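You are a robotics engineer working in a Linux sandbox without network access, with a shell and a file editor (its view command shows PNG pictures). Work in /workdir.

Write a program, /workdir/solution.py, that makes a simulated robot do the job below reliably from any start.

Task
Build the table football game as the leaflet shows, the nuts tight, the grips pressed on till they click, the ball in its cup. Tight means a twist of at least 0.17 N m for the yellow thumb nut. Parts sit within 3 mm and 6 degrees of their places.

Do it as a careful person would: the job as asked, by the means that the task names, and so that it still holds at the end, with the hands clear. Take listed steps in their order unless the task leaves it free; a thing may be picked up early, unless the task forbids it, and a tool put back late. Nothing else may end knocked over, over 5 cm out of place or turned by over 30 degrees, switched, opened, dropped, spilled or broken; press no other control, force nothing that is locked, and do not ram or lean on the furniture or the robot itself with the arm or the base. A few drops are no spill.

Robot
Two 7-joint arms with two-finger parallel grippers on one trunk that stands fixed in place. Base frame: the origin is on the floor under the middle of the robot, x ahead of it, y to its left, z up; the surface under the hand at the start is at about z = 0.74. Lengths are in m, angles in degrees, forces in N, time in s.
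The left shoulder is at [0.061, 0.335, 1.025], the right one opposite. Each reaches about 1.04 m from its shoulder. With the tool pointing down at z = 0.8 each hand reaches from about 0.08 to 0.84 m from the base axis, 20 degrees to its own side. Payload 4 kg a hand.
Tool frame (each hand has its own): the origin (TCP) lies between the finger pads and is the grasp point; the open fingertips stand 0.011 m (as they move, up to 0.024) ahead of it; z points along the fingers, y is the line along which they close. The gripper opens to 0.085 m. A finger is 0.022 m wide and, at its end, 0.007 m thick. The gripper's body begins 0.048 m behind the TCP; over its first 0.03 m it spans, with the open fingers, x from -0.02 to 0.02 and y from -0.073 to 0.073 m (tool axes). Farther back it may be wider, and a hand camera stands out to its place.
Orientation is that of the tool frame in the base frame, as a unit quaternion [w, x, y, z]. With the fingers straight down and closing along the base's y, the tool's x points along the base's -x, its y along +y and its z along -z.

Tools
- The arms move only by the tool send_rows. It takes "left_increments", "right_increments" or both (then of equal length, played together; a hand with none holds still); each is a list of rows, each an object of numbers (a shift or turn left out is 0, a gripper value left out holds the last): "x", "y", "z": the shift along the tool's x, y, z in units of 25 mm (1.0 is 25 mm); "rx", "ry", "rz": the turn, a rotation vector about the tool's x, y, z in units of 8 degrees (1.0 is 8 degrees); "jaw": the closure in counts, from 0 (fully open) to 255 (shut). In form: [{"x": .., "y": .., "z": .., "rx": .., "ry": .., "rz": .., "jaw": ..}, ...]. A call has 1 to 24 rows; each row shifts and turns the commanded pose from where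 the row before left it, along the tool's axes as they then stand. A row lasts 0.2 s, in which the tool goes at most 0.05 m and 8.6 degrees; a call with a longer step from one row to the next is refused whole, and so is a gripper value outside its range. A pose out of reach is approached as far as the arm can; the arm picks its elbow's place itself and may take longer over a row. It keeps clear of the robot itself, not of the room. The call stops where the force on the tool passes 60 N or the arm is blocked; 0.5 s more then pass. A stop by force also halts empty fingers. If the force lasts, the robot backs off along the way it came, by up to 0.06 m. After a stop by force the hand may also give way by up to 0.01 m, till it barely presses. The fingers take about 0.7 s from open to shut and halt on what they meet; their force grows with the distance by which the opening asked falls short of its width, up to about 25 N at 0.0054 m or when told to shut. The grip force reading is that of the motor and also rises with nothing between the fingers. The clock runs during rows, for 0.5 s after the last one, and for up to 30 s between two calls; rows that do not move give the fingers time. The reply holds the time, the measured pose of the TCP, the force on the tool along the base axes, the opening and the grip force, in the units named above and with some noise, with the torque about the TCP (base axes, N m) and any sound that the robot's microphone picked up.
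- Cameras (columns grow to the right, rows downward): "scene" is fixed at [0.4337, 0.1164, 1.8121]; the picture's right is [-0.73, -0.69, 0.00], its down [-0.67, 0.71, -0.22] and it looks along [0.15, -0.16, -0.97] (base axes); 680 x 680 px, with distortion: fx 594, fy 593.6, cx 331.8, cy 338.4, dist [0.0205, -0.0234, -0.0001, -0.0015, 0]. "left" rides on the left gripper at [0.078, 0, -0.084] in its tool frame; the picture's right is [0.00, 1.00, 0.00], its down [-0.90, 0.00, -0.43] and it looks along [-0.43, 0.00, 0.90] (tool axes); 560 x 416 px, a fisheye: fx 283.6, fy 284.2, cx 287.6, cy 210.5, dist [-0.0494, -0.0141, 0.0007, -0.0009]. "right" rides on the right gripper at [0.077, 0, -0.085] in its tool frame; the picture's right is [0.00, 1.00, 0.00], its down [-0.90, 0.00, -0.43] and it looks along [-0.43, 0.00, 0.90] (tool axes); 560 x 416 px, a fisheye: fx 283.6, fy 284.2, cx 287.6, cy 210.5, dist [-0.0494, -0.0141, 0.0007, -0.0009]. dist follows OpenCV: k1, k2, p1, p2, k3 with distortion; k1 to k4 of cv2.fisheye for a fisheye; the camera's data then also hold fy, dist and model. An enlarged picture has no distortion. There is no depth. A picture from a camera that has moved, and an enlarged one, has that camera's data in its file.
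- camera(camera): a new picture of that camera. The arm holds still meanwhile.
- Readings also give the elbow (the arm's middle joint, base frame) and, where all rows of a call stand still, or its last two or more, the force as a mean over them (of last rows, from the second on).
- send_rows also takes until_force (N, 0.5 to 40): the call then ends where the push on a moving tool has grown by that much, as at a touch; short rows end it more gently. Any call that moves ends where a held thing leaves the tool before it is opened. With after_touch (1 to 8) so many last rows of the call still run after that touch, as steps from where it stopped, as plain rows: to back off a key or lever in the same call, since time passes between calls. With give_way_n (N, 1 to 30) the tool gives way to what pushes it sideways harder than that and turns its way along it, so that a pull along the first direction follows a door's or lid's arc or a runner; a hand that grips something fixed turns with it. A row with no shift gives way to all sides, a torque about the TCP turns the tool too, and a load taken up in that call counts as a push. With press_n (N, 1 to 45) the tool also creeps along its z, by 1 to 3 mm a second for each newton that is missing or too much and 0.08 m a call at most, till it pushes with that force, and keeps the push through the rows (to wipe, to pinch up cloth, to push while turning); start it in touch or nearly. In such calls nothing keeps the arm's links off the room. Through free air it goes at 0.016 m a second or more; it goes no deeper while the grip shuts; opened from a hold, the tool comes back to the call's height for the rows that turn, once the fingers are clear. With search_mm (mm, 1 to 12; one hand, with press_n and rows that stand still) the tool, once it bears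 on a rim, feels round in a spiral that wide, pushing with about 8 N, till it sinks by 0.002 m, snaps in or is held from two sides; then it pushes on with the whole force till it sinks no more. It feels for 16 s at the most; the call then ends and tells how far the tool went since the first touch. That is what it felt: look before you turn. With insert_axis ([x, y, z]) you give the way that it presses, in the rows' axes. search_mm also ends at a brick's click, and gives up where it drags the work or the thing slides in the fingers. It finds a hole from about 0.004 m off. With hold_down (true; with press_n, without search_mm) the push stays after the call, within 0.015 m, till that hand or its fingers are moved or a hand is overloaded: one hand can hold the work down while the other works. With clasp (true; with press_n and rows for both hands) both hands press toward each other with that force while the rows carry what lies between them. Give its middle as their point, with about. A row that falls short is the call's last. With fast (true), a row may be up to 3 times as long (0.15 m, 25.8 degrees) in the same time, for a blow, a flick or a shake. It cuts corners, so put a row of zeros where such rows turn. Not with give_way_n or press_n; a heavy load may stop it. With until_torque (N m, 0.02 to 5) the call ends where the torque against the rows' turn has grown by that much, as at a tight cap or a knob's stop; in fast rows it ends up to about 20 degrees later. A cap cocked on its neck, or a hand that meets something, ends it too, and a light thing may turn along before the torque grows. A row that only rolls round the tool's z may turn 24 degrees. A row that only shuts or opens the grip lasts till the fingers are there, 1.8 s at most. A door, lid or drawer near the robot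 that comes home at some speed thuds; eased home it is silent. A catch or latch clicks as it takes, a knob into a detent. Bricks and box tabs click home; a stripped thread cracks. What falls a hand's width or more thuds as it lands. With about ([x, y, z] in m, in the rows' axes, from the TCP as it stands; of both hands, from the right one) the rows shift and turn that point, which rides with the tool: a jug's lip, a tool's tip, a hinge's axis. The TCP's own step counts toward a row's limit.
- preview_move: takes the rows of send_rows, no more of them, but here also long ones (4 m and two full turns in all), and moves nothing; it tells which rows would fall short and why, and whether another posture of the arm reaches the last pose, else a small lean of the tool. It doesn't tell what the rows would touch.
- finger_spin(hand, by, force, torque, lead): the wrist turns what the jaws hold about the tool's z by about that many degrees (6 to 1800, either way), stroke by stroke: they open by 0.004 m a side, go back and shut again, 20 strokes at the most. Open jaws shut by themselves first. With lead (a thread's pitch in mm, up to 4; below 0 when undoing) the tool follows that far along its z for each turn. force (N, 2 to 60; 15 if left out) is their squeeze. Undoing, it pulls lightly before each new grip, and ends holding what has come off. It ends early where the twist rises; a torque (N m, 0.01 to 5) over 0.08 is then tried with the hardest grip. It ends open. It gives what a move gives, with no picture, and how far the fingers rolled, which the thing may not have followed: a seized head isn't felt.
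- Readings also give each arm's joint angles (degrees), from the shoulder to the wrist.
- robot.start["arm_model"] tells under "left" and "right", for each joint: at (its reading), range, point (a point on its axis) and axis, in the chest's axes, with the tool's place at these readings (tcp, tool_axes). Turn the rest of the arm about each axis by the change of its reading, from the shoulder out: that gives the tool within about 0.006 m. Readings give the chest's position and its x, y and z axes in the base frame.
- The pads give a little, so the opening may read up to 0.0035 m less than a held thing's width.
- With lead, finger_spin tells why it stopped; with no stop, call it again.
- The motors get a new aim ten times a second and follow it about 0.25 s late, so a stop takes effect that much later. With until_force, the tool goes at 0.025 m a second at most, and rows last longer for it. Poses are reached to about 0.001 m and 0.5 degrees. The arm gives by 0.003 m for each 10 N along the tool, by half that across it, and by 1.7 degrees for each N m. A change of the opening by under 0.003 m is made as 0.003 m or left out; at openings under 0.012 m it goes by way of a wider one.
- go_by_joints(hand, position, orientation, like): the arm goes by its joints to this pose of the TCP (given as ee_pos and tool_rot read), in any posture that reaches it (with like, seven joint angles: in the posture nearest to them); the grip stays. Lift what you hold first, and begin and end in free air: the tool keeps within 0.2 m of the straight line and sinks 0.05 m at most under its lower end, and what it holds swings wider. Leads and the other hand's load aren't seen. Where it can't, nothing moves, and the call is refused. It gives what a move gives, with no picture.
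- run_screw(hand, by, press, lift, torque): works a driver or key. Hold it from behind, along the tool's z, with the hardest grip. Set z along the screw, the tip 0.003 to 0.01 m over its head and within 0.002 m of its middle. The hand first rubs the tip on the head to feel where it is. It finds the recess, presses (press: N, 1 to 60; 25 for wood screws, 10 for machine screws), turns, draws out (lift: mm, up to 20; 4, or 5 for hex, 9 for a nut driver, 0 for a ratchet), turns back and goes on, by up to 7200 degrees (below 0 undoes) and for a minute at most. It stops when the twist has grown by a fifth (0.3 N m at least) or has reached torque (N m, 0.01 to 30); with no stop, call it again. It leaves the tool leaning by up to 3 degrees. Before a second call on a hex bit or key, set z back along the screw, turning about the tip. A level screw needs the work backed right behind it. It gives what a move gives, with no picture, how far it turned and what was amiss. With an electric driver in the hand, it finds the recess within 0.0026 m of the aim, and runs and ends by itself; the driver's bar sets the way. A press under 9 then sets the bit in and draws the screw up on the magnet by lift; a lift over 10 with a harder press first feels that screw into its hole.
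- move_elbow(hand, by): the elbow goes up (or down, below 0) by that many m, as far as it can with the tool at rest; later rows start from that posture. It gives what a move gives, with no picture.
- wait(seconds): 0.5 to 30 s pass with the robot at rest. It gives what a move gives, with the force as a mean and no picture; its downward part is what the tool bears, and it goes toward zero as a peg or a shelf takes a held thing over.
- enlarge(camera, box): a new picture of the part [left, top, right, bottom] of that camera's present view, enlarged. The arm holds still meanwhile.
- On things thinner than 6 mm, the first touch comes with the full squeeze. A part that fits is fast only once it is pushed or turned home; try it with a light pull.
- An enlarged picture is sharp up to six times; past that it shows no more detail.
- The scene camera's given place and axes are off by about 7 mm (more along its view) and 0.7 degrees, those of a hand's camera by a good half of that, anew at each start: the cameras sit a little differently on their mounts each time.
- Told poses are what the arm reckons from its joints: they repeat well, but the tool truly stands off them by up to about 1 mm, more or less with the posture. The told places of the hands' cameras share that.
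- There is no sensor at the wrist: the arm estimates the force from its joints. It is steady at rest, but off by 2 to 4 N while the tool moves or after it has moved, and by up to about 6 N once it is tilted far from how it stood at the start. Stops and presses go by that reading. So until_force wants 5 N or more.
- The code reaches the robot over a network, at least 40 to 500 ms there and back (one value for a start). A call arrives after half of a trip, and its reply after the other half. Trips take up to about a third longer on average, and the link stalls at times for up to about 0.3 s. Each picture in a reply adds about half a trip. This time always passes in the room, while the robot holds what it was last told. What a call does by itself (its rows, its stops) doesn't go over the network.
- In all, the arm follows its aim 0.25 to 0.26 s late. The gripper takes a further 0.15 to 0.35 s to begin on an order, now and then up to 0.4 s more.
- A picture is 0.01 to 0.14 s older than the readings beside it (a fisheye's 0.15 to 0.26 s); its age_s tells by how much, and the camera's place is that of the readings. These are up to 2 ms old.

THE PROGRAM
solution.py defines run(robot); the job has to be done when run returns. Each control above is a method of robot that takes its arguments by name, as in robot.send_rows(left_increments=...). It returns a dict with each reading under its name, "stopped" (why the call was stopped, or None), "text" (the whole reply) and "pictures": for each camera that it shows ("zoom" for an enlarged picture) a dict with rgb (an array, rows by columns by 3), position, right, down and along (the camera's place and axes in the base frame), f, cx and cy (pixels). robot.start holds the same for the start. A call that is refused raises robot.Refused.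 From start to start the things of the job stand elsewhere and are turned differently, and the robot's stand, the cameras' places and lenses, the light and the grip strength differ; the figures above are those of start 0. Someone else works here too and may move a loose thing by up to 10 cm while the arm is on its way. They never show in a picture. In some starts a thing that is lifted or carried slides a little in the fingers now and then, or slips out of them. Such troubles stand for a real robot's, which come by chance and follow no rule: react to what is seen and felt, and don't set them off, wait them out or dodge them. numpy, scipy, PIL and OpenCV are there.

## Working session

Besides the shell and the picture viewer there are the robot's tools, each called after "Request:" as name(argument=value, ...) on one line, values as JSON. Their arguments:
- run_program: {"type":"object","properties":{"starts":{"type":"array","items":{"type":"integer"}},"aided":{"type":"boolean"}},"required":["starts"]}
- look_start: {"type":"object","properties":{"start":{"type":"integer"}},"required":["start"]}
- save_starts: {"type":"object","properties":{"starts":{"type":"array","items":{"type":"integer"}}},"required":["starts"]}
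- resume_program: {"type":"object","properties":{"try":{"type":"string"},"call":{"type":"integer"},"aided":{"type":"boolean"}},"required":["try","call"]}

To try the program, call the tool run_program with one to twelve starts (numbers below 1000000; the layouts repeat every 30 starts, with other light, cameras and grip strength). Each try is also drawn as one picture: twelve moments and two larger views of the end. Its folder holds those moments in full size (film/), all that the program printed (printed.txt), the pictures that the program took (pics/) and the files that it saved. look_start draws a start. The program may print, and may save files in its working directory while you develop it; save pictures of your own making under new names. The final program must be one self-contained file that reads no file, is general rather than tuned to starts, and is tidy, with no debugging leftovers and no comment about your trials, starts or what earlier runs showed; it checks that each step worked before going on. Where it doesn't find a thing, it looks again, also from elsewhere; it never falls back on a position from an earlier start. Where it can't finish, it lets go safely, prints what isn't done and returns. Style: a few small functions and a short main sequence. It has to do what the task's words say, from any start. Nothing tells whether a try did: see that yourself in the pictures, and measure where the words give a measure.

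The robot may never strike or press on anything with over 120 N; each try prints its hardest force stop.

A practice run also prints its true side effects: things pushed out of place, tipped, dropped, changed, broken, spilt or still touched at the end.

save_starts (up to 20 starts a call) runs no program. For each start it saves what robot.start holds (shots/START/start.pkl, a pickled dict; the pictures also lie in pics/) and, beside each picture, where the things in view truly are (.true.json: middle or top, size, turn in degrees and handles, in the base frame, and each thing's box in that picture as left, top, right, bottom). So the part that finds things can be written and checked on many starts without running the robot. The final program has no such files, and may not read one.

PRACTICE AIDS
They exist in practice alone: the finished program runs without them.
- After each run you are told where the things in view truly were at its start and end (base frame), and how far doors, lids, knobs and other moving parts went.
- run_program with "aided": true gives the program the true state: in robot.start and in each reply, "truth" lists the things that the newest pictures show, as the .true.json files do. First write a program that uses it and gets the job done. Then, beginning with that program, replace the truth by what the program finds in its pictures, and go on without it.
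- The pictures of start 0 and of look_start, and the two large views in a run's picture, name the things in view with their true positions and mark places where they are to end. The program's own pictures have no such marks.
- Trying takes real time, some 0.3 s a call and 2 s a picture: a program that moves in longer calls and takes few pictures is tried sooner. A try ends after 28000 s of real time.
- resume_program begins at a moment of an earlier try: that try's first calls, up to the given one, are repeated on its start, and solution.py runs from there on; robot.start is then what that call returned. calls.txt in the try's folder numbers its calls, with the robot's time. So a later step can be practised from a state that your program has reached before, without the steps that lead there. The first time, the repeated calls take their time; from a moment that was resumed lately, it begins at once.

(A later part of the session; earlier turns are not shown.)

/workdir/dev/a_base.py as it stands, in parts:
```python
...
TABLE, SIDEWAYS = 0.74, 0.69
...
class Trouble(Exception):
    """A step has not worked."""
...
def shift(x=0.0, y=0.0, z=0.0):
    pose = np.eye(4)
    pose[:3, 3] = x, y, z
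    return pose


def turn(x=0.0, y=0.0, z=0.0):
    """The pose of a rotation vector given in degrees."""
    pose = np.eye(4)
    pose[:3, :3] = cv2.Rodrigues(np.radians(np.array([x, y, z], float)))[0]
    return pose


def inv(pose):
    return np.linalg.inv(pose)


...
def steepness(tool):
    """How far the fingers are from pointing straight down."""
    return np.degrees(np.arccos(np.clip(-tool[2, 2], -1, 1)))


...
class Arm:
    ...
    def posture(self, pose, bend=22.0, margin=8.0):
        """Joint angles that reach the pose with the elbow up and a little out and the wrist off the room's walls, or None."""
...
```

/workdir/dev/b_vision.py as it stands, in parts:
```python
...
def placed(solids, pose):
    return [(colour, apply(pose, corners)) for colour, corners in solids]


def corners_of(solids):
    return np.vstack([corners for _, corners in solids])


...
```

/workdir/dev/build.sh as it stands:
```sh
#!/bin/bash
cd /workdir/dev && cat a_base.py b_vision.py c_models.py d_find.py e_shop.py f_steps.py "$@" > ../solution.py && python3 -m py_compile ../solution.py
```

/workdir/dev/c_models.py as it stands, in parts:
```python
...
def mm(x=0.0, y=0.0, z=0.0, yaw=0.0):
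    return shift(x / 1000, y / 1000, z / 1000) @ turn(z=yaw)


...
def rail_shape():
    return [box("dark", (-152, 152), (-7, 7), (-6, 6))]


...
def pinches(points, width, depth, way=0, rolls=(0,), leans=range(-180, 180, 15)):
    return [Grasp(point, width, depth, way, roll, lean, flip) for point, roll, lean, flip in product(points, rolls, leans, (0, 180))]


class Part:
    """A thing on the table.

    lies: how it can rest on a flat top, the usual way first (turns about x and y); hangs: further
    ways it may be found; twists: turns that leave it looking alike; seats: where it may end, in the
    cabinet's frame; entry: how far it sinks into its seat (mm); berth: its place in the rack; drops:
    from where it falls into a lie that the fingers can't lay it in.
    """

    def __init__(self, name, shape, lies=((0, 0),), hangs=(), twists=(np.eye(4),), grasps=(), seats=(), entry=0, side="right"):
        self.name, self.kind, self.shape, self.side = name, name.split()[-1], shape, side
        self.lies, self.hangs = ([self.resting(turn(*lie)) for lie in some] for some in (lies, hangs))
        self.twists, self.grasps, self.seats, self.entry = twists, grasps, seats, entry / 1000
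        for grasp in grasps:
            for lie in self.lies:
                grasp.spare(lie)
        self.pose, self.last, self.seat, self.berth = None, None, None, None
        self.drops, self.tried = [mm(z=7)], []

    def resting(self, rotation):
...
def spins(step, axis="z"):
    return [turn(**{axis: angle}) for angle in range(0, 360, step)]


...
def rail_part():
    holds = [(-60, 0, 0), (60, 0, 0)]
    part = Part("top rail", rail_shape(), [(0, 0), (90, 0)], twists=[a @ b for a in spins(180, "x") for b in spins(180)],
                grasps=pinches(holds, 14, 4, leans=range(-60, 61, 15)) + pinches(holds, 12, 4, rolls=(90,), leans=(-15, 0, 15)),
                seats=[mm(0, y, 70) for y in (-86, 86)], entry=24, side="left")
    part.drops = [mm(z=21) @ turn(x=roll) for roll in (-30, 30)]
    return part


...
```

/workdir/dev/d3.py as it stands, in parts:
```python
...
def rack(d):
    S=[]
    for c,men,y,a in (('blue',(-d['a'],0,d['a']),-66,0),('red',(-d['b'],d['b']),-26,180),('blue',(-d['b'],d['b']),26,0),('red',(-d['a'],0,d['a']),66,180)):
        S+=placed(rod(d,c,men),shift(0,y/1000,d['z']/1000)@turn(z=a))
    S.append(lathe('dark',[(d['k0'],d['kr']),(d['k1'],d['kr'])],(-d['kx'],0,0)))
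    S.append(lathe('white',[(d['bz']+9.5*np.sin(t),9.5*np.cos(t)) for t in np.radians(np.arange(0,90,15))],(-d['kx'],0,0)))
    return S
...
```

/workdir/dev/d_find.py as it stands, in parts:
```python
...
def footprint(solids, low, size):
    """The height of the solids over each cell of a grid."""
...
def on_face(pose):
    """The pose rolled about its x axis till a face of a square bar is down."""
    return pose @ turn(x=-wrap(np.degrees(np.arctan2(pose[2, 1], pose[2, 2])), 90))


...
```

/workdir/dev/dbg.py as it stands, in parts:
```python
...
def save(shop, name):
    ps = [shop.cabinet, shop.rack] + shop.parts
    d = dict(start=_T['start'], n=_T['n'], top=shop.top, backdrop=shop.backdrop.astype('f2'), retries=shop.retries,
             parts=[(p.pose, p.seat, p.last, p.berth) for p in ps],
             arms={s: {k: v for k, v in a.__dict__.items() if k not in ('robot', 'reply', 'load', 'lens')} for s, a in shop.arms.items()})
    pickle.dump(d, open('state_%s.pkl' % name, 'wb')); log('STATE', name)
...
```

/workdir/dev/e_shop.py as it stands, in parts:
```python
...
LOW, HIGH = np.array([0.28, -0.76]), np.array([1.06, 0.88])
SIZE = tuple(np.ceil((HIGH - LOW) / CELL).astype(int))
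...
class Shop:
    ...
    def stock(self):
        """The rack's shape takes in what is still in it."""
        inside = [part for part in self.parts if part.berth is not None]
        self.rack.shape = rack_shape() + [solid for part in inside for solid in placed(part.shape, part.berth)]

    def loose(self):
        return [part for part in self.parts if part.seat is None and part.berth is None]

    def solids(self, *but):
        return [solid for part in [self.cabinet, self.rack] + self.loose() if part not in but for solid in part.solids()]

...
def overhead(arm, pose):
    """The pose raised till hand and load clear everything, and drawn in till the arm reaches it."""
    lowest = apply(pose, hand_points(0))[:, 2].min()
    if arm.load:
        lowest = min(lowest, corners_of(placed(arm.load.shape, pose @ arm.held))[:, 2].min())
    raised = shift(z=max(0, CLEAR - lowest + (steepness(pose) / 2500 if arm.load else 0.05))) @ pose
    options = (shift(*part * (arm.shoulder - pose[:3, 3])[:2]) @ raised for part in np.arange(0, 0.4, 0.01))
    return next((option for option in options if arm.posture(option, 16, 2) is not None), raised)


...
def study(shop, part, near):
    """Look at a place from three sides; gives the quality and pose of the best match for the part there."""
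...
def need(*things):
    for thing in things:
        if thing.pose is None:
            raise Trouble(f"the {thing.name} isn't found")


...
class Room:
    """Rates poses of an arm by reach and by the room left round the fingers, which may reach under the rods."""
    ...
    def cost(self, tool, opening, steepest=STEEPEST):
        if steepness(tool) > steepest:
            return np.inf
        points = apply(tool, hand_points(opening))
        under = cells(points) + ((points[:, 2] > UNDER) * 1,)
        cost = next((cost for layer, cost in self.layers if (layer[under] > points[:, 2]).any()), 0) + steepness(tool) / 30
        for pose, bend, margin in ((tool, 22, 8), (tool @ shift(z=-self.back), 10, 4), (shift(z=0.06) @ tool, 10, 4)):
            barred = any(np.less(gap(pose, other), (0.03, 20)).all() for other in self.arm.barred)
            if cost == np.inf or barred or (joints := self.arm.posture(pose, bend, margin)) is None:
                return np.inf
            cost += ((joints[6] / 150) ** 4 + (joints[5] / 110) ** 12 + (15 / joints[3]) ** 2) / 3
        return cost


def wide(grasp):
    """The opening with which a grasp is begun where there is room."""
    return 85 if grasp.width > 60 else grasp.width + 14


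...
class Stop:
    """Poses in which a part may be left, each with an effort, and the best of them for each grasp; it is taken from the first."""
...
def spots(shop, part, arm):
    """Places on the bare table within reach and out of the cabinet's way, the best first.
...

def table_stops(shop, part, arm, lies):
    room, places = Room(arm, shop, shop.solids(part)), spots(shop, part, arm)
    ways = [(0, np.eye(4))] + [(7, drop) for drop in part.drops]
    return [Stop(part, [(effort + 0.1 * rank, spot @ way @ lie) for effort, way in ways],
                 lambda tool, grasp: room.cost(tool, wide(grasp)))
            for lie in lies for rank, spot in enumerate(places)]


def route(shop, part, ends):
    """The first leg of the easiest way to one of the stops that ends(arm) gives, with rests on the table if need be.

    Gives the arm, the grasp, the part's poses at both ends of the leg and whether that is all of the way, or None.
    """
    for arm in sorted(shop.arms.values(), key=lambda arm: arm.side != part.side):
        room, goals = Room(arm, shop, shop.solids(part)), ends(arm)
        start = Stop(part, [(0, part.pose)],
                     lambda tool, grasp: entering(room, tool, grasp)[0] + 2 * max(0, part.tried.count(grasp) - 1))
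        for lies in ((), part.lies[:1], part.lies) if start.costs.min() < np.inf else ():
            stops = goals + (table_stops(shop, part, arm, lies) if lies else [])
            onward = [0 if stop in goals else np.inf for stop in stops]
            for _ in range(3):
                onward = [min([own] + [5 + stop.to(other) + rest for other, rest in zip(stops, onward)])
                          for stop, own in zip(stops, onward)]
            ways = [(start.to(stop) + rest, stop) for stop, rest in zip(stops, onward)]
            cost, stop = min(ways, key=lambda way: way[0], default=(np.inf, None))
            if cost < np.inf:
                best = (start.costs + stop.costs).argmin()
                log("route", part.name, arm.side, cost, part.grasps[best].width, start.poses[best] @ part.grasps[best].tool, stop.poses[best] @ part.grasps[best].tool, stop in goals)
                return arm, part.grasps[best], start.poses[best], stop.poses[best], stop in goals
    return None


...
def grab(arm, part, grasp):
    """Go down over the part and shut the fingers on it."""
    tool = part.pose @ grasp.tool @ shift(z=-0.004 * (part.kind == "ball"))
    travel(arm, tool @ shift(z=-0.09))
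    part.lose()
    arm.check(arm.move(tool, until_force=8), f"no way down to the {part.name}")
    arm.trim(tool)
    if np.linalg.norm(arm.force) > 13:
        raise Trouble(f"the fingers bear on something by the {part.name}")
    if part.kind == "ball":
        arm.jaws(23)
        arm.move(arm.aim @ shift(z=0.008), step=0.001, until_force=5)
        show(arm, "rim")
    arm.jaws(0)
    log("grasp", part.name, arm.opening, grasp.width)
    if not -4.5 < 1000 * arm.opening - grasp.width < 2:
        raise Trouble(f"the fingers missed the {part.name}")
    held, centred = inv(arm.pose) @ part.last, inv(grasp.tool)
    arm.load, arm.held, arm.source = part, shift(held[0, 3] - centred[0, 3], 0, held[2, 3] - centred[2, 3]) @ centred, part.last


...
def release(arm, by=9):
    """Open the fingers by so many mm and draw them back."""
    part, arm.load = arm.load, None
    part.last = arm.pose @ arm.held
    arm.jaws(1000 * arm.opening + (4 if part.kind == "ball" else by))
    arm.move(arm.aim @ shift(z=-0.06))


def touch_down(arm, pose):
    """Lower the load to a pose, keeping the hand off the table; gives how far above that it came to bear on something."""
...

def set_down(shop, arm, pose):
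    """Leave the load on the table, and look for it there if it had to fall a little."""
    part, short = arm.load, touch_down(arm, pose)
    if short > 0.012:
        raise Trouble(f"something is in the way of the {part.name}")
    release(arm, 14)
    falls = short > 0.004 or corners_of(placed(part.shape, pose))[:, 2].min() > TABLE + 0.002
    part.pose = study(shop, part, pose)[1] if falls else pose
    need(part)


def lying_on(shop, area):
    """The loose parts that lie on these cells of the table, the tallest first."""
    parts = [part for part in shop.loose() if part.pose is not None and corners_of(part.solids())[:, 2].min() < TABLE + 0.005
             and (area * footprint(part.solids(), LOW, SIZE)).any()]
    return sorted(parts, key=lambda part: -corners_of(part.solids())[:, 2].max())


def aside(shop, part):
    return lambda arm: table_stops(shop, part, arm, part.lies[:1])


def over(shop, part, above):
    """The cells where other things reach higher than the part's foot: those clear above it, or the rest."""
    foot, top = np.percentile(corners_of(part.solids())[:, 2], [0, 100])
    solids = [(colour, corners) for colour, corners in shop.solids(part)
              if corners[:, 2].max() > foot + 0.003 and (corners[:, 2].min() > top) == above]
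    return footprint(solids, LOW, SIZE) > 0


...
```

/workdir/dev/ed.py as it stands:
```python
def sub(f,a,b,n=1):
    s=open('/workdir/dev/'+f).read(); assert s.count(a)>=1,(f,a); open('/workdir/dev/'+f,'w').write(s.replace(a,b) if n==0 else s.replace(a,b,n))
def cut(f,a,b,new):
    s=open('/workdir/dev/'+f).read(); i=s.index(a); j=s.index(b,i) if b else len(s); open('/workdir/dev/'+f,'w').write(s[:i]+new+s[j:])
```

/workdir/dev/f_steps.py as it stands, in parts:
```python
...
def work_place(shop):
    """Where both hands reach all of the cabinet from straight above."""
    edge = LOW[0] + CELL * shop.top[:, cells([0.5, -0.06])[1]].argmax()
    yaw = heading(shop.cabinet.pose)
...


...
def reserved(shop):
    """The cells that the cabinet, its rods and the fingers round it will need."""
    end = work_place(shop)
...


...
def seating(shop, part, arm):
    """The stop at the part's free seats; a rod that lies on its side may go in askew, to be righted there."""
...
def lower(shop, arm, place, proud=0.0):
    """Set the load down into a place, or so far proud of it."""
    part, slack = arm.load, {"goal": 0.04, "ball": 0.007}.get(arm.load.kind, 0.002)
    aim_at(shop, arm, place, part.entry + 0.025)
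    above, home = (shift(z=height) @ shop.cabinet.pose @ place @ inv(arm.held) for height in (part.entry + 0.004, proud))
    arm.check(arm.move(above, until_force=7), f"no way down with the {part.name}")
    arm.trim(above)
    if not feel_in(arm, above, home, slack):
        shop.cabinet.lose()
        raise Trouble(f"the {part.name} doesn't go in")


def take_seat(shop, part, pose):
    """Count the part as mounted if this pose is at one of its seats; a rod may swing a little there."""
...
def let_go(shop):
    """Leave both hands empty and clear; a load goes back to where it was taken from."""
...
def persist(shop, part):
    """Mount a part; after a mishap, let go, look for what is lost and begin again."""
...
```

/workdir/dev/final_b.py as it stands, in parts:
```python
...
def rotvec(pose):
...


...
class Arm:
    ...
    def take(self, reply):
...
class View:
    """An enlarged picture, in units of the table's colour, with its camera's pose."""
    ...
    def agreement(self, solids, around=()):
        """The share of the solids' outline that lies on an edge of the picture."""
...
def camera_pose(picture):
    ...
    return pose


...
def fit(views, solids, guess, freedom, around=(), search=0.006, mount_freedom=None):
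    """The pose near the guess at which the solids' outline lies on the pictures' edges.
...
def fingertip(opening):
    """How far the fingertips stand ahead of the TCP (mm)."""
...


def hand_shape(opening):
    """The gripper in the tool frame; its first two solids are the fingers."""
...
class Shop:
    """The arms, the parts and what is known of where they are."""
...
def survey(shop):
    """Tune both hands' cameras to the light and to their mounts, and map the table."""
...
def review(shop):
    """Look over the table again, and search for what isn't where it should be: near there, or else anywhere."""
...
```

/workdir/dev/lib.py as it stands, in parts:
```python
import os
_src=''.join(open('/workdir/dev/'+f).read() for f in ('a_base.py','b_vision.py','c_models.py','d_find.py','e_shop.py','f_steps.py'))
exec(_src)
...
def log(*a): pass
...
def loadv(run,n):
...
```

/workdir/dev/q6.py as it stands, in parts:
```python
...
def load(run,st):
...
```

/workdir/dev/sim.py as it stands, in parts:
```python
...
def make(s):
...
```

```bash
cd /workdir/dev && mkdir -p bak10 && cp a_base.py b_vision.py c_models.py d_find.py e_shop.py f_steps.py z_run.py bak10/ && cat > e1.py <<'E'
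from ed import *
sub('c_models.py','''    part = Part("top rail", rail_shape(), [(0, 0), (90, 0)], twists=[a @ b for a in spins(180, "x") for b in spins(180)],
                grasps=pinches(holds, 14, 4, leans=range(-60, 61, 15)) + pinches(holds, 12, 4, rolls=(90,), leans=(-15, 0, 15)),
                seats=[mm(0, y, 70) for y in (-86, 86)], entry=24, side="left")
    part.drops = [mm(z=21) @ turn(x=roll) for roll in (-30, 30)]
    return part
''','''    return Part("top rail", rail_shape(), [(0, 0), (90, 0)], twists=[a @ b for a in spins(180, "x") for b in spins(180)],
                grasps=pinches(holds, 14, 4, leans=range(-60, 61, 15)) + pinches(holds, 12, 4, rolls=(90,), leans=(-15, 0, 15)),
                seats=[mm(0, y, 70) for y in (-86, 86)], entry=24, side="left")
''')
sub('c_models.py','''berth: its place in the rack; drops:
    from where it falls into a lie that the fingers can't lay it in.
''','''berth: its place in the rack.
''')
sub('c_models.py','''        self.pose, self.last, self.seat, self.berth = None, None, None, None
        self.drops, self.tried = [mm(z=7)], []
''','''        self.pose, self.last, self.seat, self.berth, self.tried = None, None, None, None, []
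''')
sub('e_shop.py','''def table_stops(shop, part, arm, lies):
    room, places = Room(arm, shop, shop.solids(part)), spots(shop, part, arm)
    ways = [(0, np.eye(4))] + [(7, drop) for drop in part.drops]
    return [Stop(part, [(effort + 0.1 * rank, spot @ way @ lie) for effort, way in ways],
                 lambda tool, grasp: room.cost(tool, wide(grasp)))
            for lie in lies for rank, spot in enumerate(places)]
''','''def table_stops(shop, part, arm, lies):
    """Rests on the table; the part may fall a little into a lie that the fingers can't lay it in."""
    room, places = Room(arm, shop, shop.solids(part)), spots(shop, part, arm)
    return [Stop(part, [(drop + 0.1 * rank, spot @ mm(z=drop) @ lie) for drop in (0, 7)], room.leaving)
            for lie in lies for rank, spot in enumerate(places)]


def rack_stops(shop, part, arm):
    """Rests across the emptied rack, where there is room to set a rail on its edge so that it tips onto its broad side."""
    if part.kind != "rail" or any(other.kind == "rod" and other.berth is not None for other in shop.parts):
        return []
    room, edgeways = Room(arm, shop, shop.solids(part)), [mm(z=3.5) @ turn(x=roll) for roll in (-30, 30)]
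    return [Stop(part, [(7, shop.rack.pose @ mm(x, y, 58) @ way @ part.lies[0]) for way in [np.eye(4)] + edgeways], room.leaving)
            for x, y in product((-30, 0, 30), (-46, 46))]
''')
sub('e_shop.py','''        return cost


def wide''','''        return cost

    def leaving(self, tool, grasp):
        return self.cost(tool, wide(grasp))


def wide''')
sub('e_shop.py',"with rests on the table if need be.","with rests in between if need be.")
sub('e_shop.py',"(table_stops(shop, part, arm, lies) if lies else [])","(table_stops(shop, part, arm, lies) + rack_stops(shop, part, arm) if lies else [])")
sub('e_shop.py','''    if not -4.5 < 1000 * arm.opening - grasp.width < 2:''','''    if not -4.5 < 1000 * arm.opening - grasp.width < (3 if part.kind == "rail" else 2):''')
sub('e_shop.py','''    """Leave the load on the table, and look for it there if it had to fall a little."""
    part, short = arm.load, touch_down(arm, pose)
    if short > 0.012:
        raise Trouble(f"something is in the way of the {part.name}")
    release(arm, 14)
    falls = short > 0.004 or corners_of(placed(part.shape, pose))[:, 2].min() > TABLE + 0.002
    part.pose = study(shop, part, pose)[1] if falls else pose
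    need(part)
''','''    """Leave the load at a rest, and look for it there if it had to fall a little."""
    part, short = arm.load, touch_down(arm, pose)
    if short > 0.012:
        raise Trouble(f"something is in the way of the {part.name}")
    release(arm, 14)
    ground = foot(part, pose)
    if part.kind == "rail":
        pose = shift(z=ground - foot(part, on_face(pose))) @ on_face(pose)
    falls = short > 0.004 or TABLE + 0.002 < ground < TABLE + 0.02
    part.pose = study(shop, part, pose)[1] if falls else pose
    need(part)
''')
sub('e_shop.py','''def set_down(shop''','''def foot(part, pose):
    """The height of the part's lowest point."""
    return corners_of(placed(part.shape, pose))[:, 2].min()


def set_down(shop''')
sub('e_shop.py',"and corners_of(part.solids())[:, 2].min() < TABLE + 0.005","and foot(part, part.pose) < TABLE + 0.005")
sub('e_shop.py',"corners_of(placed(arm.load.shape, pose @ arm.held))[:, 2].min())","foot(arm.load, pose @ arm.held))")
sub('e_shop.py','''    foot, top = np.percentile(corners_of(part.solids())[:, 2], [0, 100])''','''    bottom, top = np.percentile(corners_of(part.solids())[:, 2], [0, 100])''')
sub('e_shop.py',"max() > foot + 0.003","max() > bottom + 0.003")
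sub('e_shop.py','''    return lambda arm: table_stops(shop, part, arm, part.lies[:1])''','''    return lambda arm: table_stops(shop, part, arm, part.lies if part.kind == "rail" else part.lies[:1])''')
sub('f_steps.py','''{"goal": 0.04, "ball": 0.007}''','''{"goal": 0.04, "rail": 0.005, "ball": 0.007}''')
E
python3 e1.py && cat > rs.py <<'E'
# offline: route of a rail lying on its side
import sys
sys.argv=sys.argv[:1]+sys.argv[1:]
A=sys.argv[1:];sys.argv=sys.argv[:1];__name__='x'
exec(open('sim.py').read())
for s in map(int,A):
    t=time.time();shop=make(s)
    shop.cabinet.pose=work_place(shop)
    for p in shop.parts[:6]:
        p.berth=None;assert take_seat(shop,p,shop.cabinet.pose@p.seats[0])
    shop.stock();ko=reserved(shop)
    for p in shop.loose():
        if (ko*footprint(p.solids(),LOW,SIZE)).any(): p.pose=None
    p=shop.parts[6];shop.parts[7].pose=None
    for x,y,yaw in ((0.5,shop.rack.pose[1,3]+0.08,70),(0.72,0.0,90),(0.65,shop.rack.pose[1,3]+0.15,10)):
        p.pose=shift(x,y,TABLE)@turn(z=yaw)@p.lies[1];o=[]
        for k in range(4):
            leg=route(shop,p,lambda arm: seating(shop,p,arm))
            if leg is None: o.append('NONE');break
            arm,g,a,b,last=leg;T=b@g.tool
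            o.append('%s w%d %d/%d %s J%s'%(arm.side[0],g.width,steepness(a@g.tool),steepness(T),np.round((inv(shop.rack.pose)@b)[:3,3]*1000),arm.posture(T).round().astype(int) if not last else ''))
            p.pose=shift(z=foot(p,b)-foot(p,on_face(b)))@on_face(b)
            if last: break
        print(s,shop.rack.pose[:2,3].round(2),'%ds'%(time.time()-t),' > '.join(o),flush=True)
E
(python3 rs.py 0 7 & python3 rs.py 4 6 ; wait)
```

```text
4 [0.68 0.46] 6s l w12 0/59 [30. 49. 67.] J[  0  67 -20  72  77  86 -51] > l w14 0/0 [-251. -518.   70.] J
0 [0.68 0.26] 7s l w12 0/59 [-30. -49.  67.] J[-21  75 -20  49 -39  78  30] > l w14 0/0 [-251. -318.   70.] J
4 [0.68 0.46] 12s l w12 0/59 [30. 49. 67.] J[  0  67 -20  72  77  86 -51] > l w14 0/0 [-251. -518.   70.] J
0 [0.68 0.26] 13s l w12 0/59 [ 30. -49.  67.] J[-25  69 -20  68 -41  70  38] > l w14 0/0 [-251. -318.   70.] J
4 [0.68 0.46] 17s l w12 14/61 [-30.  49.  67.] J[ -1  65 -20  78  90  76 -57] > l w14 0/0 [-251. -518.   70.] J
0 [0.68 0.26] 20s l w12 0/59 [-30. -49.  67.] J[-21  75 -20  49 -39  78  30] > l w14 0/0 [-251. -318.   70.] J
6 [0.72 0.36] 7s l w12 0/59 [30. 49. 67.] J[ 11  76 -20  49  73  95 -41] > l w14 0/0 [-283. -418.   70.] J
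7 [0.68 0.36] 6s l w12 0/60 [ 30. -49.  67.] J[-33  72 -20  57 -35  81  37] > l w14 0/0 [-251. -418.   70.] J
6 [0.72 0.36] 13s l w12 14/61 [ 30. -43.  67.] J[ 19  70 -20  64  77  88 -55] > l w14 0/0 [-283. -418.   70.] J
7 [0.68 0.36] 13s l w12 0/59 [ 30. -49.  67.] J[-33  72 -20  57 -35  81  37] > l w14 0/0 [-251. -418.   70.] J
6 [0.72 0.36] 19s l w12 0/59 [30. 49. 67.] J[ 11  76 -20  49  73  95 -41] > l w14 0/0 [-283. -418.   70.] J
7 [0.68 0.36] 19s l w12 0/59 [-30.  49.  67.] J[ 11  77 -20  45  73  96 -39] > l w14 0/0 [-251. -418.   70.] J
```

Request:
save_starts(starts=[216,217])

```text
shots/216: start.pkl, pics/000_scene.true.json, pics/000_right.true.json, pics/000_left.true.json
shots/217: start.pkl, pics/000_scene.true.json, pics/000_right.true.json, pics/000_left.true.json
```

```bash
cd /workdir/dev && cat > pc.py <<'E'
import sys,glob,os
d='/workdir/runs/'+sys.argv[1]
calls=[l.split() for l in open(d+'/calls.txt')]
en=[c[0] for c in calls if c[3]=='enlarge']
pics=sorted(int(os.path.basename(f).split('_')[0]) for f in glob.glob(d+'/pics/*_zoom.png'))
m=dict(zip(pics,en));print(len(pics),len(en),{p:m[int(p)] for p in sys.argv[2:]})
E
python3 pc.py 043_start217 511 516 523 567; python3 pc.py 043_start216 387 393 396 399 419 422 433; awk '$1>=450 && $1<=470 {printf "%s:%s:%s ",$1,$2,substr($4,1,2)}' ../runs/043_start217/calls.txt
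cat > x11.py <<'E'
MAXT=6
def rebuild(robot,start,call,seats):
    spy=Spy(robot,call);spy.start=_T['start']=pickle.load(open('/workdir/shots/%d/start.pkl'%start,'rb'))
    _T['start']=dict(spy.start,pictures={k:dict(v,rgb=None) for k,v in spy.start['pictures'].items()})
    shop=Shop(spy)
    for a in shop.arms.values(): a.take(robot.start);a.aim=a.pose
    for p,k in zip(shop.parts,seats):
        p.berth,p.seat=None,p.seats[k];shop.cabinet.shape=shop.cabinet.shape+placed(p.shape,p.seat)
    shop.stock()
    let_go(shop)
    return shop
E
cat > x12.py <<'E'
def run(robot):
    shop=rebuild(robot,217,464,[0]*7)
    try: survey(shop)
    except Trouble as t: log('TROUBLE',t)
    p=shop.parts[7];p.pose,p.last=None,mm(620,450,850)
    review(shop);save(shop,'6')
    if persist(shop,p): log('DONE')
E
grep -n "log(\|strict" f_steps.py | tail -12
```

```text
303 303 {'511': '459', '516': '464', '523': '471', '567': '513'}
201 201 {'387': '342', '393': '348', '396': '351', '399': '354', '419': '373', '422': '376', '433': '386'}
450:1106.7:en 451:1109.2:se 452:1109.5:en 453:1111.5:se 454:1116.4:se 455:1116.7:en 456:1118.8:se 457:1120.9:go 458:1122.6:se 459:1122.9:en 460:1125.6:se 461:1130.0:se 462:1131.5:se 463:1134.7:se 464:1135.1:en 465:1138.2:se 466:1139.6:se 467:1140.9:se 468:1142.5:se 469:1144.6:se 470:1147.6:se 48:    log("cabinet", share, cabinet.pose, (inv(log_before) @ cabinet.pose)[:3, 3] * 1000, rotvec(inv(log_before) @ cabinet.pose)[2])
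69:    log("drag", cost, arm.side, grasp.tool, path[0], path[-1])
158:        log("feel", count, 1000 * short, 1000 * (arm.pose[:3, 3] - home[:3, 3]), arm.force, backing.pose if backing else "")
202:    log("seated", part.name, quality, (inv(shop.cabinet.pose @ place) @ pose)[:3, 3] * 1000, rotvec(inv(shop.cabinet.pose @ place) @ pose))
246:    log("rolled", rolled, ending)
263:    log("back", room.cost(behind, 0), behind)
279:        log("squeeze", hand.side, hand.pose, hand.force)
358:            log("TROUBLE", trouble)
359:            strict(trouble)
```

```bash
cd /workdir/dev && sed -i 's/217,464/217,467/' x12.py && ./build.sh dbg.py x11.py x12.py
```

```text
(no output)
```

Request:
resume_program(try="043_start217", call=467)

```text
start 217: the program ran to its end; ended at 1416 s after 106 calls; force stops 0; side effects: none; picture: runs/045_start217/film.png
truly, at the start (base frame, m): football cabinet middle [0.723, 0.069, 0.784], turned -100.0 degrees; red defence rod middle [0.663, 0.334, 0.783], turned -90.0 degrees; blue attack rod middle [0.686, 0.294, 0.783], turned 90.0 degrees; red attack rod middle [0.663, 0.426, 0.783], turned -90.0 degrees; blue defence rod middle [0.686, 0.386, 0.783], turned 90.0 degrees; red goal middle [0.718, -0.386, 0.766], turned -46.0 degrees; red score bar middle [0.495, -0.196, 0.757], turned 6.0 degrees; top rail middle [0.466, 0.062, 0.746], turned 87.0 degrees; blue goal middle [0.587, -0.461, 0.766], turned 24.0 degrees; blue score bar middle [0.535, -0.143, 0.757], turned 4.0 degrees; top rail middle [0.528, 0.113, 0.746], turned -93.0 degrees; small ball middle [0.573, 0.36, 0.795], turned -90.0 degrees; red rod grip middle [0.788, -0.286, 0.749], turned -109.0 degrees; blue rod grip middle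 [0.658, -0.289, 0.749], turned 71.0 degrees; red rod grip middle [0.565, -0.304, 0.749], turned -104.0 degrees; blue rod grip middle [0.469, -0.305, 0.749], turned 81.0 degrees
truly, at the end (base frame, m): football cabinet middle [0.497, -0.057, 0.784], turned -90.0 degrees; red defence rod middle [0.501, 0.042, 0.786], turned -90.0 degrees; blue attack rod middle [0.525, -0.024, 0.786], turned 90.0 degrees; red attack rod middle [0.501, -0.091, 0.786], turned -90.0 degrees; blue defence rod middle [0.525, -0.156, 0.786], turned 90.0 degrees; red goal middle [0.513, 0.101, 0.778], turned 90.0 degrees; red score bar middle [0.674, -0.501, 0.757], turned -174.0 degrees; top rail middle [0.426, -0.057, 0.81], turned 90.0 degrees; blue goal middle [0.511, -0.214, 0.778], turned -90.0 degrees; blue score bar middle [0.535, -0.524, 0.757], turned -131.0 degrees; top rail middle [0.598, -0.058, 0.81], turned -90.0 degrees; small ball middle [0.573, 0.36, 0.795], turned -90.0 degrees; red rod grip middle [0.788, -0.286, 0.749], turned -109.0 degrees; blue rod grip middle [0.658, -0.289, 0.749], turned 71.0 degrees; red rod grip middle [0.565, -0.304, 0.749], turned -104.0 degrees; blue rod grip middle [0.469, -0.305, 0.749], turned 81.0 degrees
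```

```bash
cd /workdir/dev; grep -v "review\|locate [rbt][elh]" ../runs/045_start217/log.txt | cut -c1-220; ls ../runs/045_start217/v | sort -n | tr '\n' ' '
```

```text
#478 t1160 locate cabinet (0.4155,[514.5 -61.1 740.0 y-90.0]) (0,None) tilted (0,None)
#488 t1188 calibrate right 0.7247 [511.5 -56.4 740.0 y-90.1] [-3.6 2.6 1.1 y0.1 s0.2]
#509 t1231 calibrate left 0.6609 [512.0 -57.5 740.0 y-90.2] [-2.8 -1.0 -0.2 y0.2 s0.1]
#509 t1231 locate rack (0.3691,[677.0 360.9 740.0 y-0.0]) (0.3562,[675.3 361.0 740.0 y179.6]) (0.1604,[676.5 362.1 740.0 y89.8]) tilted (0,None)
#509 t1231 locate top rail (0.1527,[732.4 -655.4 746.0 y180.0]) (0.05679,[640.0 754.1 746.0 y-0.1]) (0.05601,[580.4 423.2 746.0 y173.9]) tilted (0,None)
#535 t1318 locate top rail (0.5005,[608.0 438.5 809.0 y173.9 s90.0]) (0.472,[608.1 438.4 808.0 y174.1]) (0.1252,[409.7 185.4 746.0 y90.0]) tilted (0.5146,[607.9 438.3 806.8 y174.1 s90.0]) (0.5104,[607.9 438.3 806.7 y174.
#535 t1318 STATE 6
#535 t1318 route top rail left 21.5 12 [548.4 444.9 829.3 y-6.1] [647.0 329.5 816.8 y-0.0 s60.0] False
#540 t1348 inspect top rail 0.6619 0 [609.8 438.1 809.0 y173.9 s90.0] (0.001804,0.01911)
#543 t1357 grasp top rail 0.0121 12
#545 t1360 hold top rail 0.6694 0.9201 0.9735 [-0.   -0.42  0.  ] [-0.   -0.37  2.66] -0.5078  [0. 0. 0.]
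#547 t1368 set down l [646.8 329.8 820.0 y-0.1 s60.3] off [0. 0. 0.] F [-3.1 -0.7 -2.8] T [-0.36, -0.07, 0.6] o 0.0121 42 J [-38  76 -36  56 -20  78  29] stopped in row 3 (left hand): the force on the tool changed by as 
#549 t1371 route top rail left 0.3103 14 [647.0 311.9 824.3 y-0.0] [598.3 2.1 830.3 y-90.2] True
#552 t1377 inspect top rail 0.6952 0 [703.7 317.8 804.0 y175.5] (0.006783,4.497)
#555 t1385 grasp top rail 0.0141 14
#557 t1388 hold top rail 0.9481 0.9911 0.991 [ 0.   -0.19 -0.  ] [ 0.   -0.2  -0.64] -0.3892  [-0.   -0.21  0.  ]
#561 t1397 cabinet 0.735 [512.1 -57.3 740.0 y-90.2] [-0.26  0.02 -0.  ] 0.03415
#562 t1397 hold top rail 0.7237 0.7349 0.7283 [ 0.    0.07 -0.  ] [ 0.    0.07 -0.53] 0.662  [-0.  -0.4  0. ]
#567 t1409 feel 0 -1.567 [ 0.17  0.56 -1.57] [-0.8  1.6 -0.1] 
#573 t1416 cabinet 0.7153 [512.1 -57.4 740.0 y-90.2] [ 0.12  0.07 -0.  ] -0.01751
#573 t1416 seated top rail 0.6644 [-1.23  0.37 -0.04] [-0.01  0.21 -0.19]
#573 t1416 DONE
472.pkl 474.pkl 476.pkl 478.pkl 480.pkl 484.pkl 486.pkl 488.pkl 495.pkl 497.pkl 499.pkl 501.pkl 503.pkl 505.pkl 507.pkl 509.pkl 513.pkl 515.pkl 517.pkl 519.pkl 522.pkl 524.pkl 526.pkl 528.pkl 531.pkl 533.pkl 535.pkl 540.pkl 545.pkl 552.pkl 557.pkl 559.pkl 561.pkl 562.pkl 570.pkl 571.pkl 573.pkl 
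```

```bash
cd /workdir/dev && cat > e2.py <<'E'
from ed import *
cut('e_shop.py','''    release(arm, 14)
    ground = foot(part, pose)''','''    need(part)''','''    ground = foot(part, pose)
    racked = ground > TABLE + 0.02
    release(arm, 24 if racked else 14)
    if racked:
        pose = shift(z=ground - foot(part, on_face(pose))) @ on_face(pose)
    falls = short > 0.004 or not racked and ground > TABLE + 0.002
    part.pose = study(shop, part, pose)[1] if falls else pose
''')
E
python3 e2.py; cat > pv.py <<'E'
exec(open('lib.py').read())
import re,glob,sys,json
S=rail_shape()
def hand(v,tool): v.blind=placed(hand_shape(14),tool)
def first(v,tool):
    best=None
    for x in (60,-60):
      for lean in (0,-15,15):
        H=mm(z=fingertip(14)-4)@turn(y=lean)@mm(x)@turn(x=180)
        p,sh,_=fit([v],placed(S,H),tool,[4,1,3,.01,4,.3],search=.005);a=v.agreement(placed(placed(S,H),p))
        if best is None or a>best[0]: best=(a,inv(tool)@p@H)
    return best
def scan(v,tool,H):
    o=[]
    piv=mm(z=fingertip(14)-3)
    for a in (0,3,6,10,15,20,28):
        G=piv@turn(y=-a*np.sign(H[0,3]))@inv(piv)@H
        p=fit([v],placed(S,G),tool,[4,.5,3,.01,2,.01],search=.005)[0]
        o.append('%.2f'%v.agreement(placed(placed(S,G),p)))
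    return ' '.join(o)
def zoom(run,n,side='left'):
    f=f'/workdir/runs/{run}/pics/{n:03d}_zoom';j=json.load(open(f+'.json'));j['rgb']=cv2.imread(f+'.png')[:,:,::-1]
    st=pickle.load(open('/workdir/shots/%s/start.pkl'%run.split('start')[1],'rb'));r=type('R',(),{})();r.start=st;arm=Arm(r,side)
    tool=camera_pose(j)@inv(arm.camera);return j,tool
if __name__=='__main__':
  for d in sorted(glob.glob('/workdir/runs/%s_*'%sys.argv[1])):
    run=d.split('/')[-1];L=open(d+'/log.txt').read().split('\n')
    for i,l in enumerate(L):
        if 'hold top rail' in l and 'cabinet' in L[i-1]:
            n2=int(l.split()[0][1:]);n1=[int(k.split()[0][1:]) for k in L[:i] if 'hold top rail' in k][-1]
            no=min(int(os.path.basename(f)[:-4]) for f in glob.glob(d+'/v/*.pkl') if int(os.path.basename(f)[:-4])>n1)
            v=loadv(run,n1);q,H=first(v,v.tool);o=loadv(run,no);hand(o,o.tool);h=loadv(run,n2)
            print(run[-3:],n2,'%.2f x%d'%(q,H[0,3]*1000),'| over',scan(o,o.tool,H),'| hover',scan(h,h.tool,H),flush=True)
E
python3 pv.py 040 > o1.txt & python3 pv.py 041 > o2.txt; wait; cat o1.txt o2.txt
```

```text
174 432 1.00 x60 | over 0.66 0.64 0.63 0.63 0.61 0.41 0.09 | hover 0.31 0.30 0.27 0.23 0.15 0.13 0.08
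174 461 1.00 x59 | over 0.65 0.65 0.64 0.64 0.61 0.41 0.09 | hover 0.62 0.61 0.61 0.53 0.36 0.26 0.17
175 357 1.00 x59 | over 0.62 0.62 0.62 0.63 0.60 0.44 0.07 | hover 0.52 0.51 0.48 0.47 0.23 0.18 0.10
175 382 1.00 x62 | over 0.72 0.71 0.71 0.69 0.66 0.60 0.06 | hover 0.76 0.76 0.76 0.73 0.74 0.68 0.12
176 493 1.00 x60 | over 0.64 0.63 0.65 0.62 0.55 0.25 0.09 | hover 0.38 0.40 0.39 0.31 0.24 0.15 0.12
176 522 1.00 x60 | over 0.67 0.68 0.67 0.65 0.53 0.18 0.09 | hover 0.73 0.71 0.72 0.69 0.65 0.30 0.09
177 366 0.95 x60 | over 0.71 0.70 0.68 0.69 0.61 0.25 0.06 | hover 0.44 0.43 0.39 0.27 0.17 0.14 0.08
177 392 0.98 x64 | over 0.64 0.62 0.59 0.58 0.53 0.17 0.04 | hover 0.69 0.68 0.66 0.62 0.49 0.25 0.11
178 368 0.91 x64 | over 0.68 0.68 0.68 0.66 0.58 0.20 0.07 | hover 0.43 0.44 0.42 0.29 0.22 0.14 0.09
178 396 0.91 x60 | over 0.61 0.60 0.60 0.59 0.52 0.14 0.05 | hover 0.70 0.69 0.70 0.68 0.65 0.35 0.08
180 403 1.00 x60 | over 0.54 0.52 0.53 0.51 0.36 0.17 0.08 | hover 0.37 0.37 0.37 0.22 0.15 0.11 0.07
180 432 1.00 x60 | over 0.63 0.61 0.61 0.59 0.35 0.16 0.10 | hover 0.72 0.72 0.72 0.64 0.48 0.36 0.24
181 375 1.00 x-61 | over 0.82 0.81 0.81 0.77 0.51 0.32 0.12 | hover 0.64 0.64 0.63 0.62 0.41 0.32 0.02
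181 401 1.00 x55 | over 0.73 0.72 0.71 0.70 0.68 0.60 0.04 | hover 0.75 0.75 0.75 0.74 0.72 0.68 0.12
182 516 1.00 x60 | over 0.61 0.62 0.61 0.60 0.59 0.19 0.10 | hover 0.48 0.47 0.46 0.45 0.31 0.14 0.09
182 542 0.95 x64 | over 0.64 0.65 0.64 0.64 0.58 0.15 0.09 | hover 0.73 0.74 0.73 0.70 0.43 0.34 0.22
183 435 1.00 x60 | over 0.72 0.72 0.71 0.70 0.69 0.40 0.08 | hover 0.44 0.42 0.42 0.31 0.22 0.16 0.09
183 460 0.97 x55 | over 0.70 0.71 0.70 0.69 0.66 0.31 0.08 | hover 0.70 0.72 0.72 0.70 0.68 0.54 0.09
184 421 0.99 x64 | over 0.75 0.74 0.75 0.73 0.66 0.56 0.09 | hover 0.44 0.43 0.41 0.36 0.30 0.11 0.06
184 451 1.00 x57 | over 0.72 0.72 0.72 0.71 0.66 0.58 0.22 | hover 0.76 0.76 0.74 0.73 0.68 0.59 0.30
185 393 1.00 x60 | over 0.64 0.65 0.63 0.61 0.56 0.16 0.04 | hover 0.46 0.43 0.41 0.37 0.21 0.14 0.08
185 421 0.95 x59 | over 0.69 0.67 0.67 0.66 0.62 0.20 0.04 | hover 0.75 0.74 0.74 0.73 0.68 0.32 0.11
186 390 0.95 x62 | over 0.78 0.79 0.79 0.78 0.75 0.54 0.09 | hover 0.50 0.47 0.46 0.36 0.21 0.13 0.09
186 415 0.92 x64 | over 0.76 0.75 0.75 0.74 0.71 0.66 0.07 | hover 0.75 0.75 0.75 0.73 0.72 0.69 0.10
187 388 1.00 x60 | over 0.66 0.66 0.66 0.65 0.58 0.31 0.06 | hover 0.40 0.39 0.37 0.25 0.19 0.15 0.12
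187 503 1.00 x60 | over 0.66 0.67 0.68 0.66 0.63 0.26 0.05 | hover 0.40 0.40 0.38 0.25 0.20 0.17 0.10
187 531 1.00 x-60 | over 0.84 0.82 0.74 0.70 0.45 0.29 0.25 | hover 0.74 0.76 0.71 0.58 0.42 0.28 0.08
188 471 1.00 x60 | over 0.71 0.71 0.70 0.71 0.70 0.37 0.20 | hover 0.36 0.35 0.34 0.22 0.12 0.09 0.06
188 502 1.00 x60 | over 0.69 0.68 0.66 0.65 0.61 0.27 0.20 | hover 0.66 0.62 0.63 0.62 0.45 0.38 0.30
189 419 1.00 x60 | over 0.55 0.56 0.56 0.56 0.56 0.47 0.08 | hover 0.53 0.54 0.53 0.48 0.23 0.17 0.10
189 443 1.00 x56 | over 0.69 0.70 0.69 0.68 0.68 0.63 0.12 | hover 0.72 0.71 0.72 0.70 0.58 0.29 0.17
190 317 1.00 x60 | over 0.69 0.68 0.68 0.65 0.55 0.20 0.09 | hover 0.47 0.44 0.41 0.33 0.25 0.22 0.15
190 343 1.00 x60 | over 0.63 0.63 0.62 0.61 0.56 0.18 0.07 | hover 0.71 0.71 0.70 0.71 0.64 0.33 0.10
191 372 0.91 x64 | over 0.65 0.65 0.65 0.60 0.50 0.14 0.08 | hover 0.45 0.45 0.45 0.41 0.16 0.13 0.08
191 398 0.98 x60 | over 0.64 0.63 0.63 0.61 0.55 0.13 0.08 | hover 0.70 0.70 0.68 0.65 0.43 0.35 0.23
192 572 1.00 x-60 | over 0.80 0.82 0.80 0.68 0.54 0.45 0.30 | hover 0.48 0.52 0.48 0.46 0.34 0.27 0.08
192 598 1.00 x60 | over 0.73 0.72 0.72 0.70 0.51 0.26 0.16 | hover 0.75 0.74 0.71 0.57 0.47 0.40 0.31
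193 369 0.84 x64 | over 0.58 0.58 0.58 0.58 0.56 0.44 0.07 | hover 0.37 0.38 0.36 0.36 0.22 0.12 0.08
193 398 1.00 x59 | over 0.61 0.64 0.64 0.59 0.53 0.46 0.12 | hover 0.63 0.60 0.61 0.58 0.44 0.31 0.15
194 374 1.00 x60 | over 0.59 0.60 0.62 0.59 0.56 0.20 0.08 | hover 0.44 0.43 0.41 0.33 0.17 0.16 0.08
194 399 1.00 x60 | over 0.68 0.68 0.67 0.65 0.64 0.29 0.05 | hover 0.73 0.72 0.70 0.68 0.55 0.32 0.18
195 366 1.00 x56 | over 0.60 0.58 0.56 0.54 0.50 0.19 0.04 | hover 0.44 0.43 0.42 0.39 0.18 0.14 0.08
195 393 1.00 x60 | over 0.65 0.63 0.65 0.63 0.57 0.19 0.10 | hover 0.69 0.68 0.68 0.67 0.62 0.27 0.12
196 388 1.00 x60 | over 0.65 0.66 0.64 0.65 0.54 0.22 0.12 | hover 0.44 0.44 0.46 0.41 0.15 0.11 0.06
196 412 1.00 x60 | over 0.73 0.73 0.73 0.72 0.69 0.25 0.12 | hover 0.77 0.76 0.75 0.69 0.48 0.40 0.28
197 392 1.00 x60 | over 0.71 0.70 0.71 0.70 0.68 0.61 0.11 | hover 0.42 0.41 0.40 0.32 0.18 0.14 0.08
197 416 0.99 x55 | over 0.68 0.64 0.62 0.62 0.59 0.52 0.09 | hover 0.60 0.61 0.60 0.58 0.40 0.20 0.10
```

```bash
cd /workdir/dev && cat > pv2.py <<'E'
__name__='x';exec(open('pv.py').read())
def free(v,tool,H,starts=(0,)):
    o=[];piv=mm(z=fingertip(14)-3);sh=placed(S,H)
    p=fit([v],sh,tool,[2,.5]+[.01]*4,search=.005)[0];o.append('%.2f'%v.agreement(placed(sh,p)))
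    for a in starts:
        g=tool@piv@turn(y=-a*np.sign(H[0,3]))@inv(piv)
        p=fit([v],sh,g,[4,.5,3,.01,4,.01],search=.005)[0];c=inv(tool)@p
        o.append('%.2f(%5.1f z%4.1f)'%(v.agreement(placed(sh,p)),rotvec(c)[1],c[2,3]*1000))
    return ' '.join(o)
if sys.argv[1]=='z':
    run='043_start216';j,tool=zoom(run,393);bal=np.median(j['rgb'][100:300,50:150].reshape(-1,3),0);bal=bal/bal[1]
    def V(n):
        j,tool=zoom(run,n);return View(j,bal,np.eye(4),placed(hand_shape(14),tool)),tool
    v,tool=V(393);q,H=first(v,tool)
    p,sh,m=fit([v],placed(S,H),tool,[4,3,3,1,4,1],search=.005);H=inv(tool)@p@H;print(q,v.agreement(placed(S,tool@H)),H[:3,3],rotvec(H@turn(x=180)))
    for n in (393,396,399,401):
        v,tool=V(n);print(n,free(v,tool,H,(0,12,24)))
else:
  for d in sorted(glob.glob('/workdir/runs/%s_*'%sys.argv[1])):
    run=d.split('/')[-1];L=open(d+'/log.txt').read().split('\n')
    for i,l in enumerate(L):
        if 'hold top rail' in l and 'cabinet' in L[i-1]:
            n2=int(l.split()[0][1:]);n1=[int(k.split()[0][1:]) for k in L[:i] if 'hold top rail' in k][-1]
            no=min(int(os.path.basename(f)[:-4]) for f in glob.glob(d+'/v/*.pkl') if int(os.path.basename(f)[:-4])>n1)
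            v=loadv(run,n1);q,H=first(v,v.tool);o=loadv(run,no);hand(o,o.tool);h=loadv(run,n2)
            print(run[-3:],n2,'| over',free(o,o.tool,H,(0,15)),'| hover',free(h,h.tool,H,(0,15)),flush=True)
E
python3 pv2.py z > o1.txt & python3 pv2.py 041 > o2.txt; wait; cat o1.txt o2.txt; grep -A8 "^#383" ../runs/041_start187/log.txt | cut -c1-200
```

```text
0.9343678035682844 0.9138475737209638 [0.06 0.   0.03] [ 0.05 -0.02  0.26]
393 0.91 0.92(  0.1 z 0.2) 0.90( -0.1 z-0.1) 0.90( -0.4 z-0.2)
396 0.42 0.51( -8.4 z 0.8) 0.48(-10.1 z-0.2) 0.49(-11.4 z-0.1)
399 0.28 0.31(-10.7 z 3.0) 0.31(-11.9 z 3.2) 0.30(-13.3 z 3.3)
401 0.35 0.38( -2.3 z-4.3) 0.37( -5.1 z-2.8) 0.24(-14.3 z 1.0)
186 390 | over 0.78 0.79(  0.6 z 0.9) 0.77(  0.6 z 1.1) | hover 0.47 0.48(  0.7 z 1.0) 0.44(  0.1 z 1.4)
186 415 | over 0.76 0.75(  0.7 z 0.6) 0.74(  0.7 z 0.6) | hover 0.73 0.75(  0.6 z 0.4) 0.72(  0.6 z 0.8)
187 388 | over 0.66 0.67(  0.3 z-0.2) 0.66( -0.3 z-0.7) | hover 0.39 0.40(  0.8 z-0.2) 0.37( -0.7 z-0.2)
187 503 | over 0.67 0.65(  0.2 z-0.3) 0.67( -0.3 z-0.8) | hover 0.40 0.41(  0.8 z-0.0) 0.41( -0.4 z-0.2)
187 531 | over 0.76 0.83(  1.1 z-0.3) 0.72(  5.2 z 0.4) | hover 0.73 0.75(  0.5 z-0.8) 0.72(  4.3 z 0.5)
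188 471 | over 0.70 0.71( -0.3 z-0.8) 0.71( -0.7 z-1.0) | hover 0.36 0.36( -0.5 z-0.4) 0.34( -1.2 z-0.4)
188 502 | over 0.62 0.68( -2.9 z-0.6) 0.67( -3.3 z-0.7) | hover 0.62 0.64( -3.1 z 0.3) 0.64( -3.7 z 0.4)
189 419 | over 0.55 0.56( -0.3 z-0.6) 0.55( -1.1 z-1.5) | hover 0.53 0.52(  0.4 z-0.3) 0.54( -0.2 z-0.5)
189 443 | over 0.69 0.69( -0.3 z-0.6) 0.68( -0.6 z-0.9) | hover 0.72 0.72( -0.5 z-1.0) 0.71( -1.0 z-1.3)
190 317 | over 0.67 0.69(  0.5 z-0.1) 0.69( -0.1 z-0.5) | hover 0.45 0.46(  0.7 z 0.1) 0.42( -3.3 z 1.7)
190 343 | over 0.63 0.63( -0.2 z-0.7) 0.64( -0.6 z-1.1) | hover 0.72 0.71( -0.8 z-0.7) 0.71( -1.2 z-0.9)
191 372 | over 0.64 0.64(  1.6 z 0.5) 0.63(  1.0 z 0.1) | hover 0.45 0.44(  2.3 z 0.9) 0.43(  0.3 z-0.4)
191 398 | over 0.61 0.64(  1.0 z-0.2) 0.60(  0.5 z-0.4) | hover 0.69 0.70(  0.8 z-0.6) 0.69(  0.1 z-0.7)
192 572 | over 0.83 0.84(  0.4 z-0.1) 0.71(  6.6 z 0.4) | hover 0.50 0.50(  0.2 z-0.0) 0.41( 11.0 z-1.4)
192 598 | over 0.72 0.71(  0.8 z 0.1) 0.72(  0.3 z-0.4) | hover 0.73 0.74(  0.8 z 1.0) 0.74(  0.3 z 0.6)
193 369 | over 0.51 0.57( -2.6 z 1.2) 0.58( -3.1 z 1.0) | hover 0.34 0.37( -2.7 z 0.8) 0.37( -3.2 z 0.9)
193 398 | over 0.64 0.62(  0.9 z 0.5) 0.63(  0.1 z-0.2) | hover 0.63 0.62( -0.8 z 0.9) 0.60( -3.0 z 1.3)
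194 374 | over 0.60 0.59(  0.2 z-0.3) 0.58( -0.4 z-0.9) | hover 0.43 0.44(  0.5 z-0.8) 0.42( -0.6 z-0.5)
194 399 | over 0.67 0.68(  0.2 z-0.3) 0.66( -0.2 z-0.6) | hover 0.73 0.73( -0.4 z-0.2) 0.72( -1.2 z-0.3)
195 366 | over 0.58 0.60( -0.5 z-1.3) 0.58( -1.4 z-2.2) | hover 0.44 0.44( -0.4 z-0.8) 0.43( -1.5 z-1.1)
195 393 | over 0.63 0.67(  0.6 z-0.5) 0.64( -0.2 z-1.0) | hover 0.68 0.69(  0.8 z-0.9) 0.69(  0.1 z-1.3)
196 388 | over 0.66 0.65(  0.2 z-0.2) 0.66( -0.1 z-0.6) | hover 0.46 0.43(  0.3 z-0.8) 0.44( -0.2 z-1.0)
196 412 | over 0.71 0.73(  0.2 z-0.6) 0.73( -0.2 z-0.9) | hover 0.75 0.77( -0.1 z-0.5) 0.76( -0.6 z-0.7)
197 392 | over 0.70 0.72( -0.3 z-0.2) 0.69( -0.7 z-0.7) | hover 0.42 0.42(  0.4 z 0.1) 0.41( -0.3 z-0.4)
197 416 | over 0.66 0.66( -0.5 z-0.8) 0.64( -1.3 z-1.6) | hover 0.62 0.62( -0.9 z-0.5) 0.60( -1.7 z-0.3)
#383 t905 hold top rail 0.9954 0.9991 0.9995 [0.   0.08 0.  ] [-0.    0.08  0.59] 0.2833  [-0.    0.62  0.  ]
#387 t914 cabinet 0.7718 [513.2 -56.1 740.0 y-90.6] [0.35 0.4  0.  ] -0.06857
#388 t914 hold top rail 0.3788 0.385 0.3976 [ 0.   -0.11  0.  ] [ 0.   -0.11  0.29] 0.8888  [-0.    0.63  0.  ]
#391 t921 feel 0 23.17 [ 0.22  0.23 23.17] [-1.1  0.7  1.4] 
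#393 t925 feel 1 23.47 [ 1.02 -0.57 23.47] [-0.2 -1.4  2.5] 
#395 t928 feel 2 23.47 [-1.58 -0.07 23.47] [-1.1 -0.3  2. ] 
#397 t932 feel 3 23.97 [ 1.42  1.43 23.97] [-0.5  0.7  0.5] 
#399 t936 feel 4 22.97 [-0.38 -2.17 22.97] [0.7 0.5 0.7] 
#401 t940 feel 5 22.87 [-1.08  1.53 22.87] [-0.9 -1.   0.6] 
```

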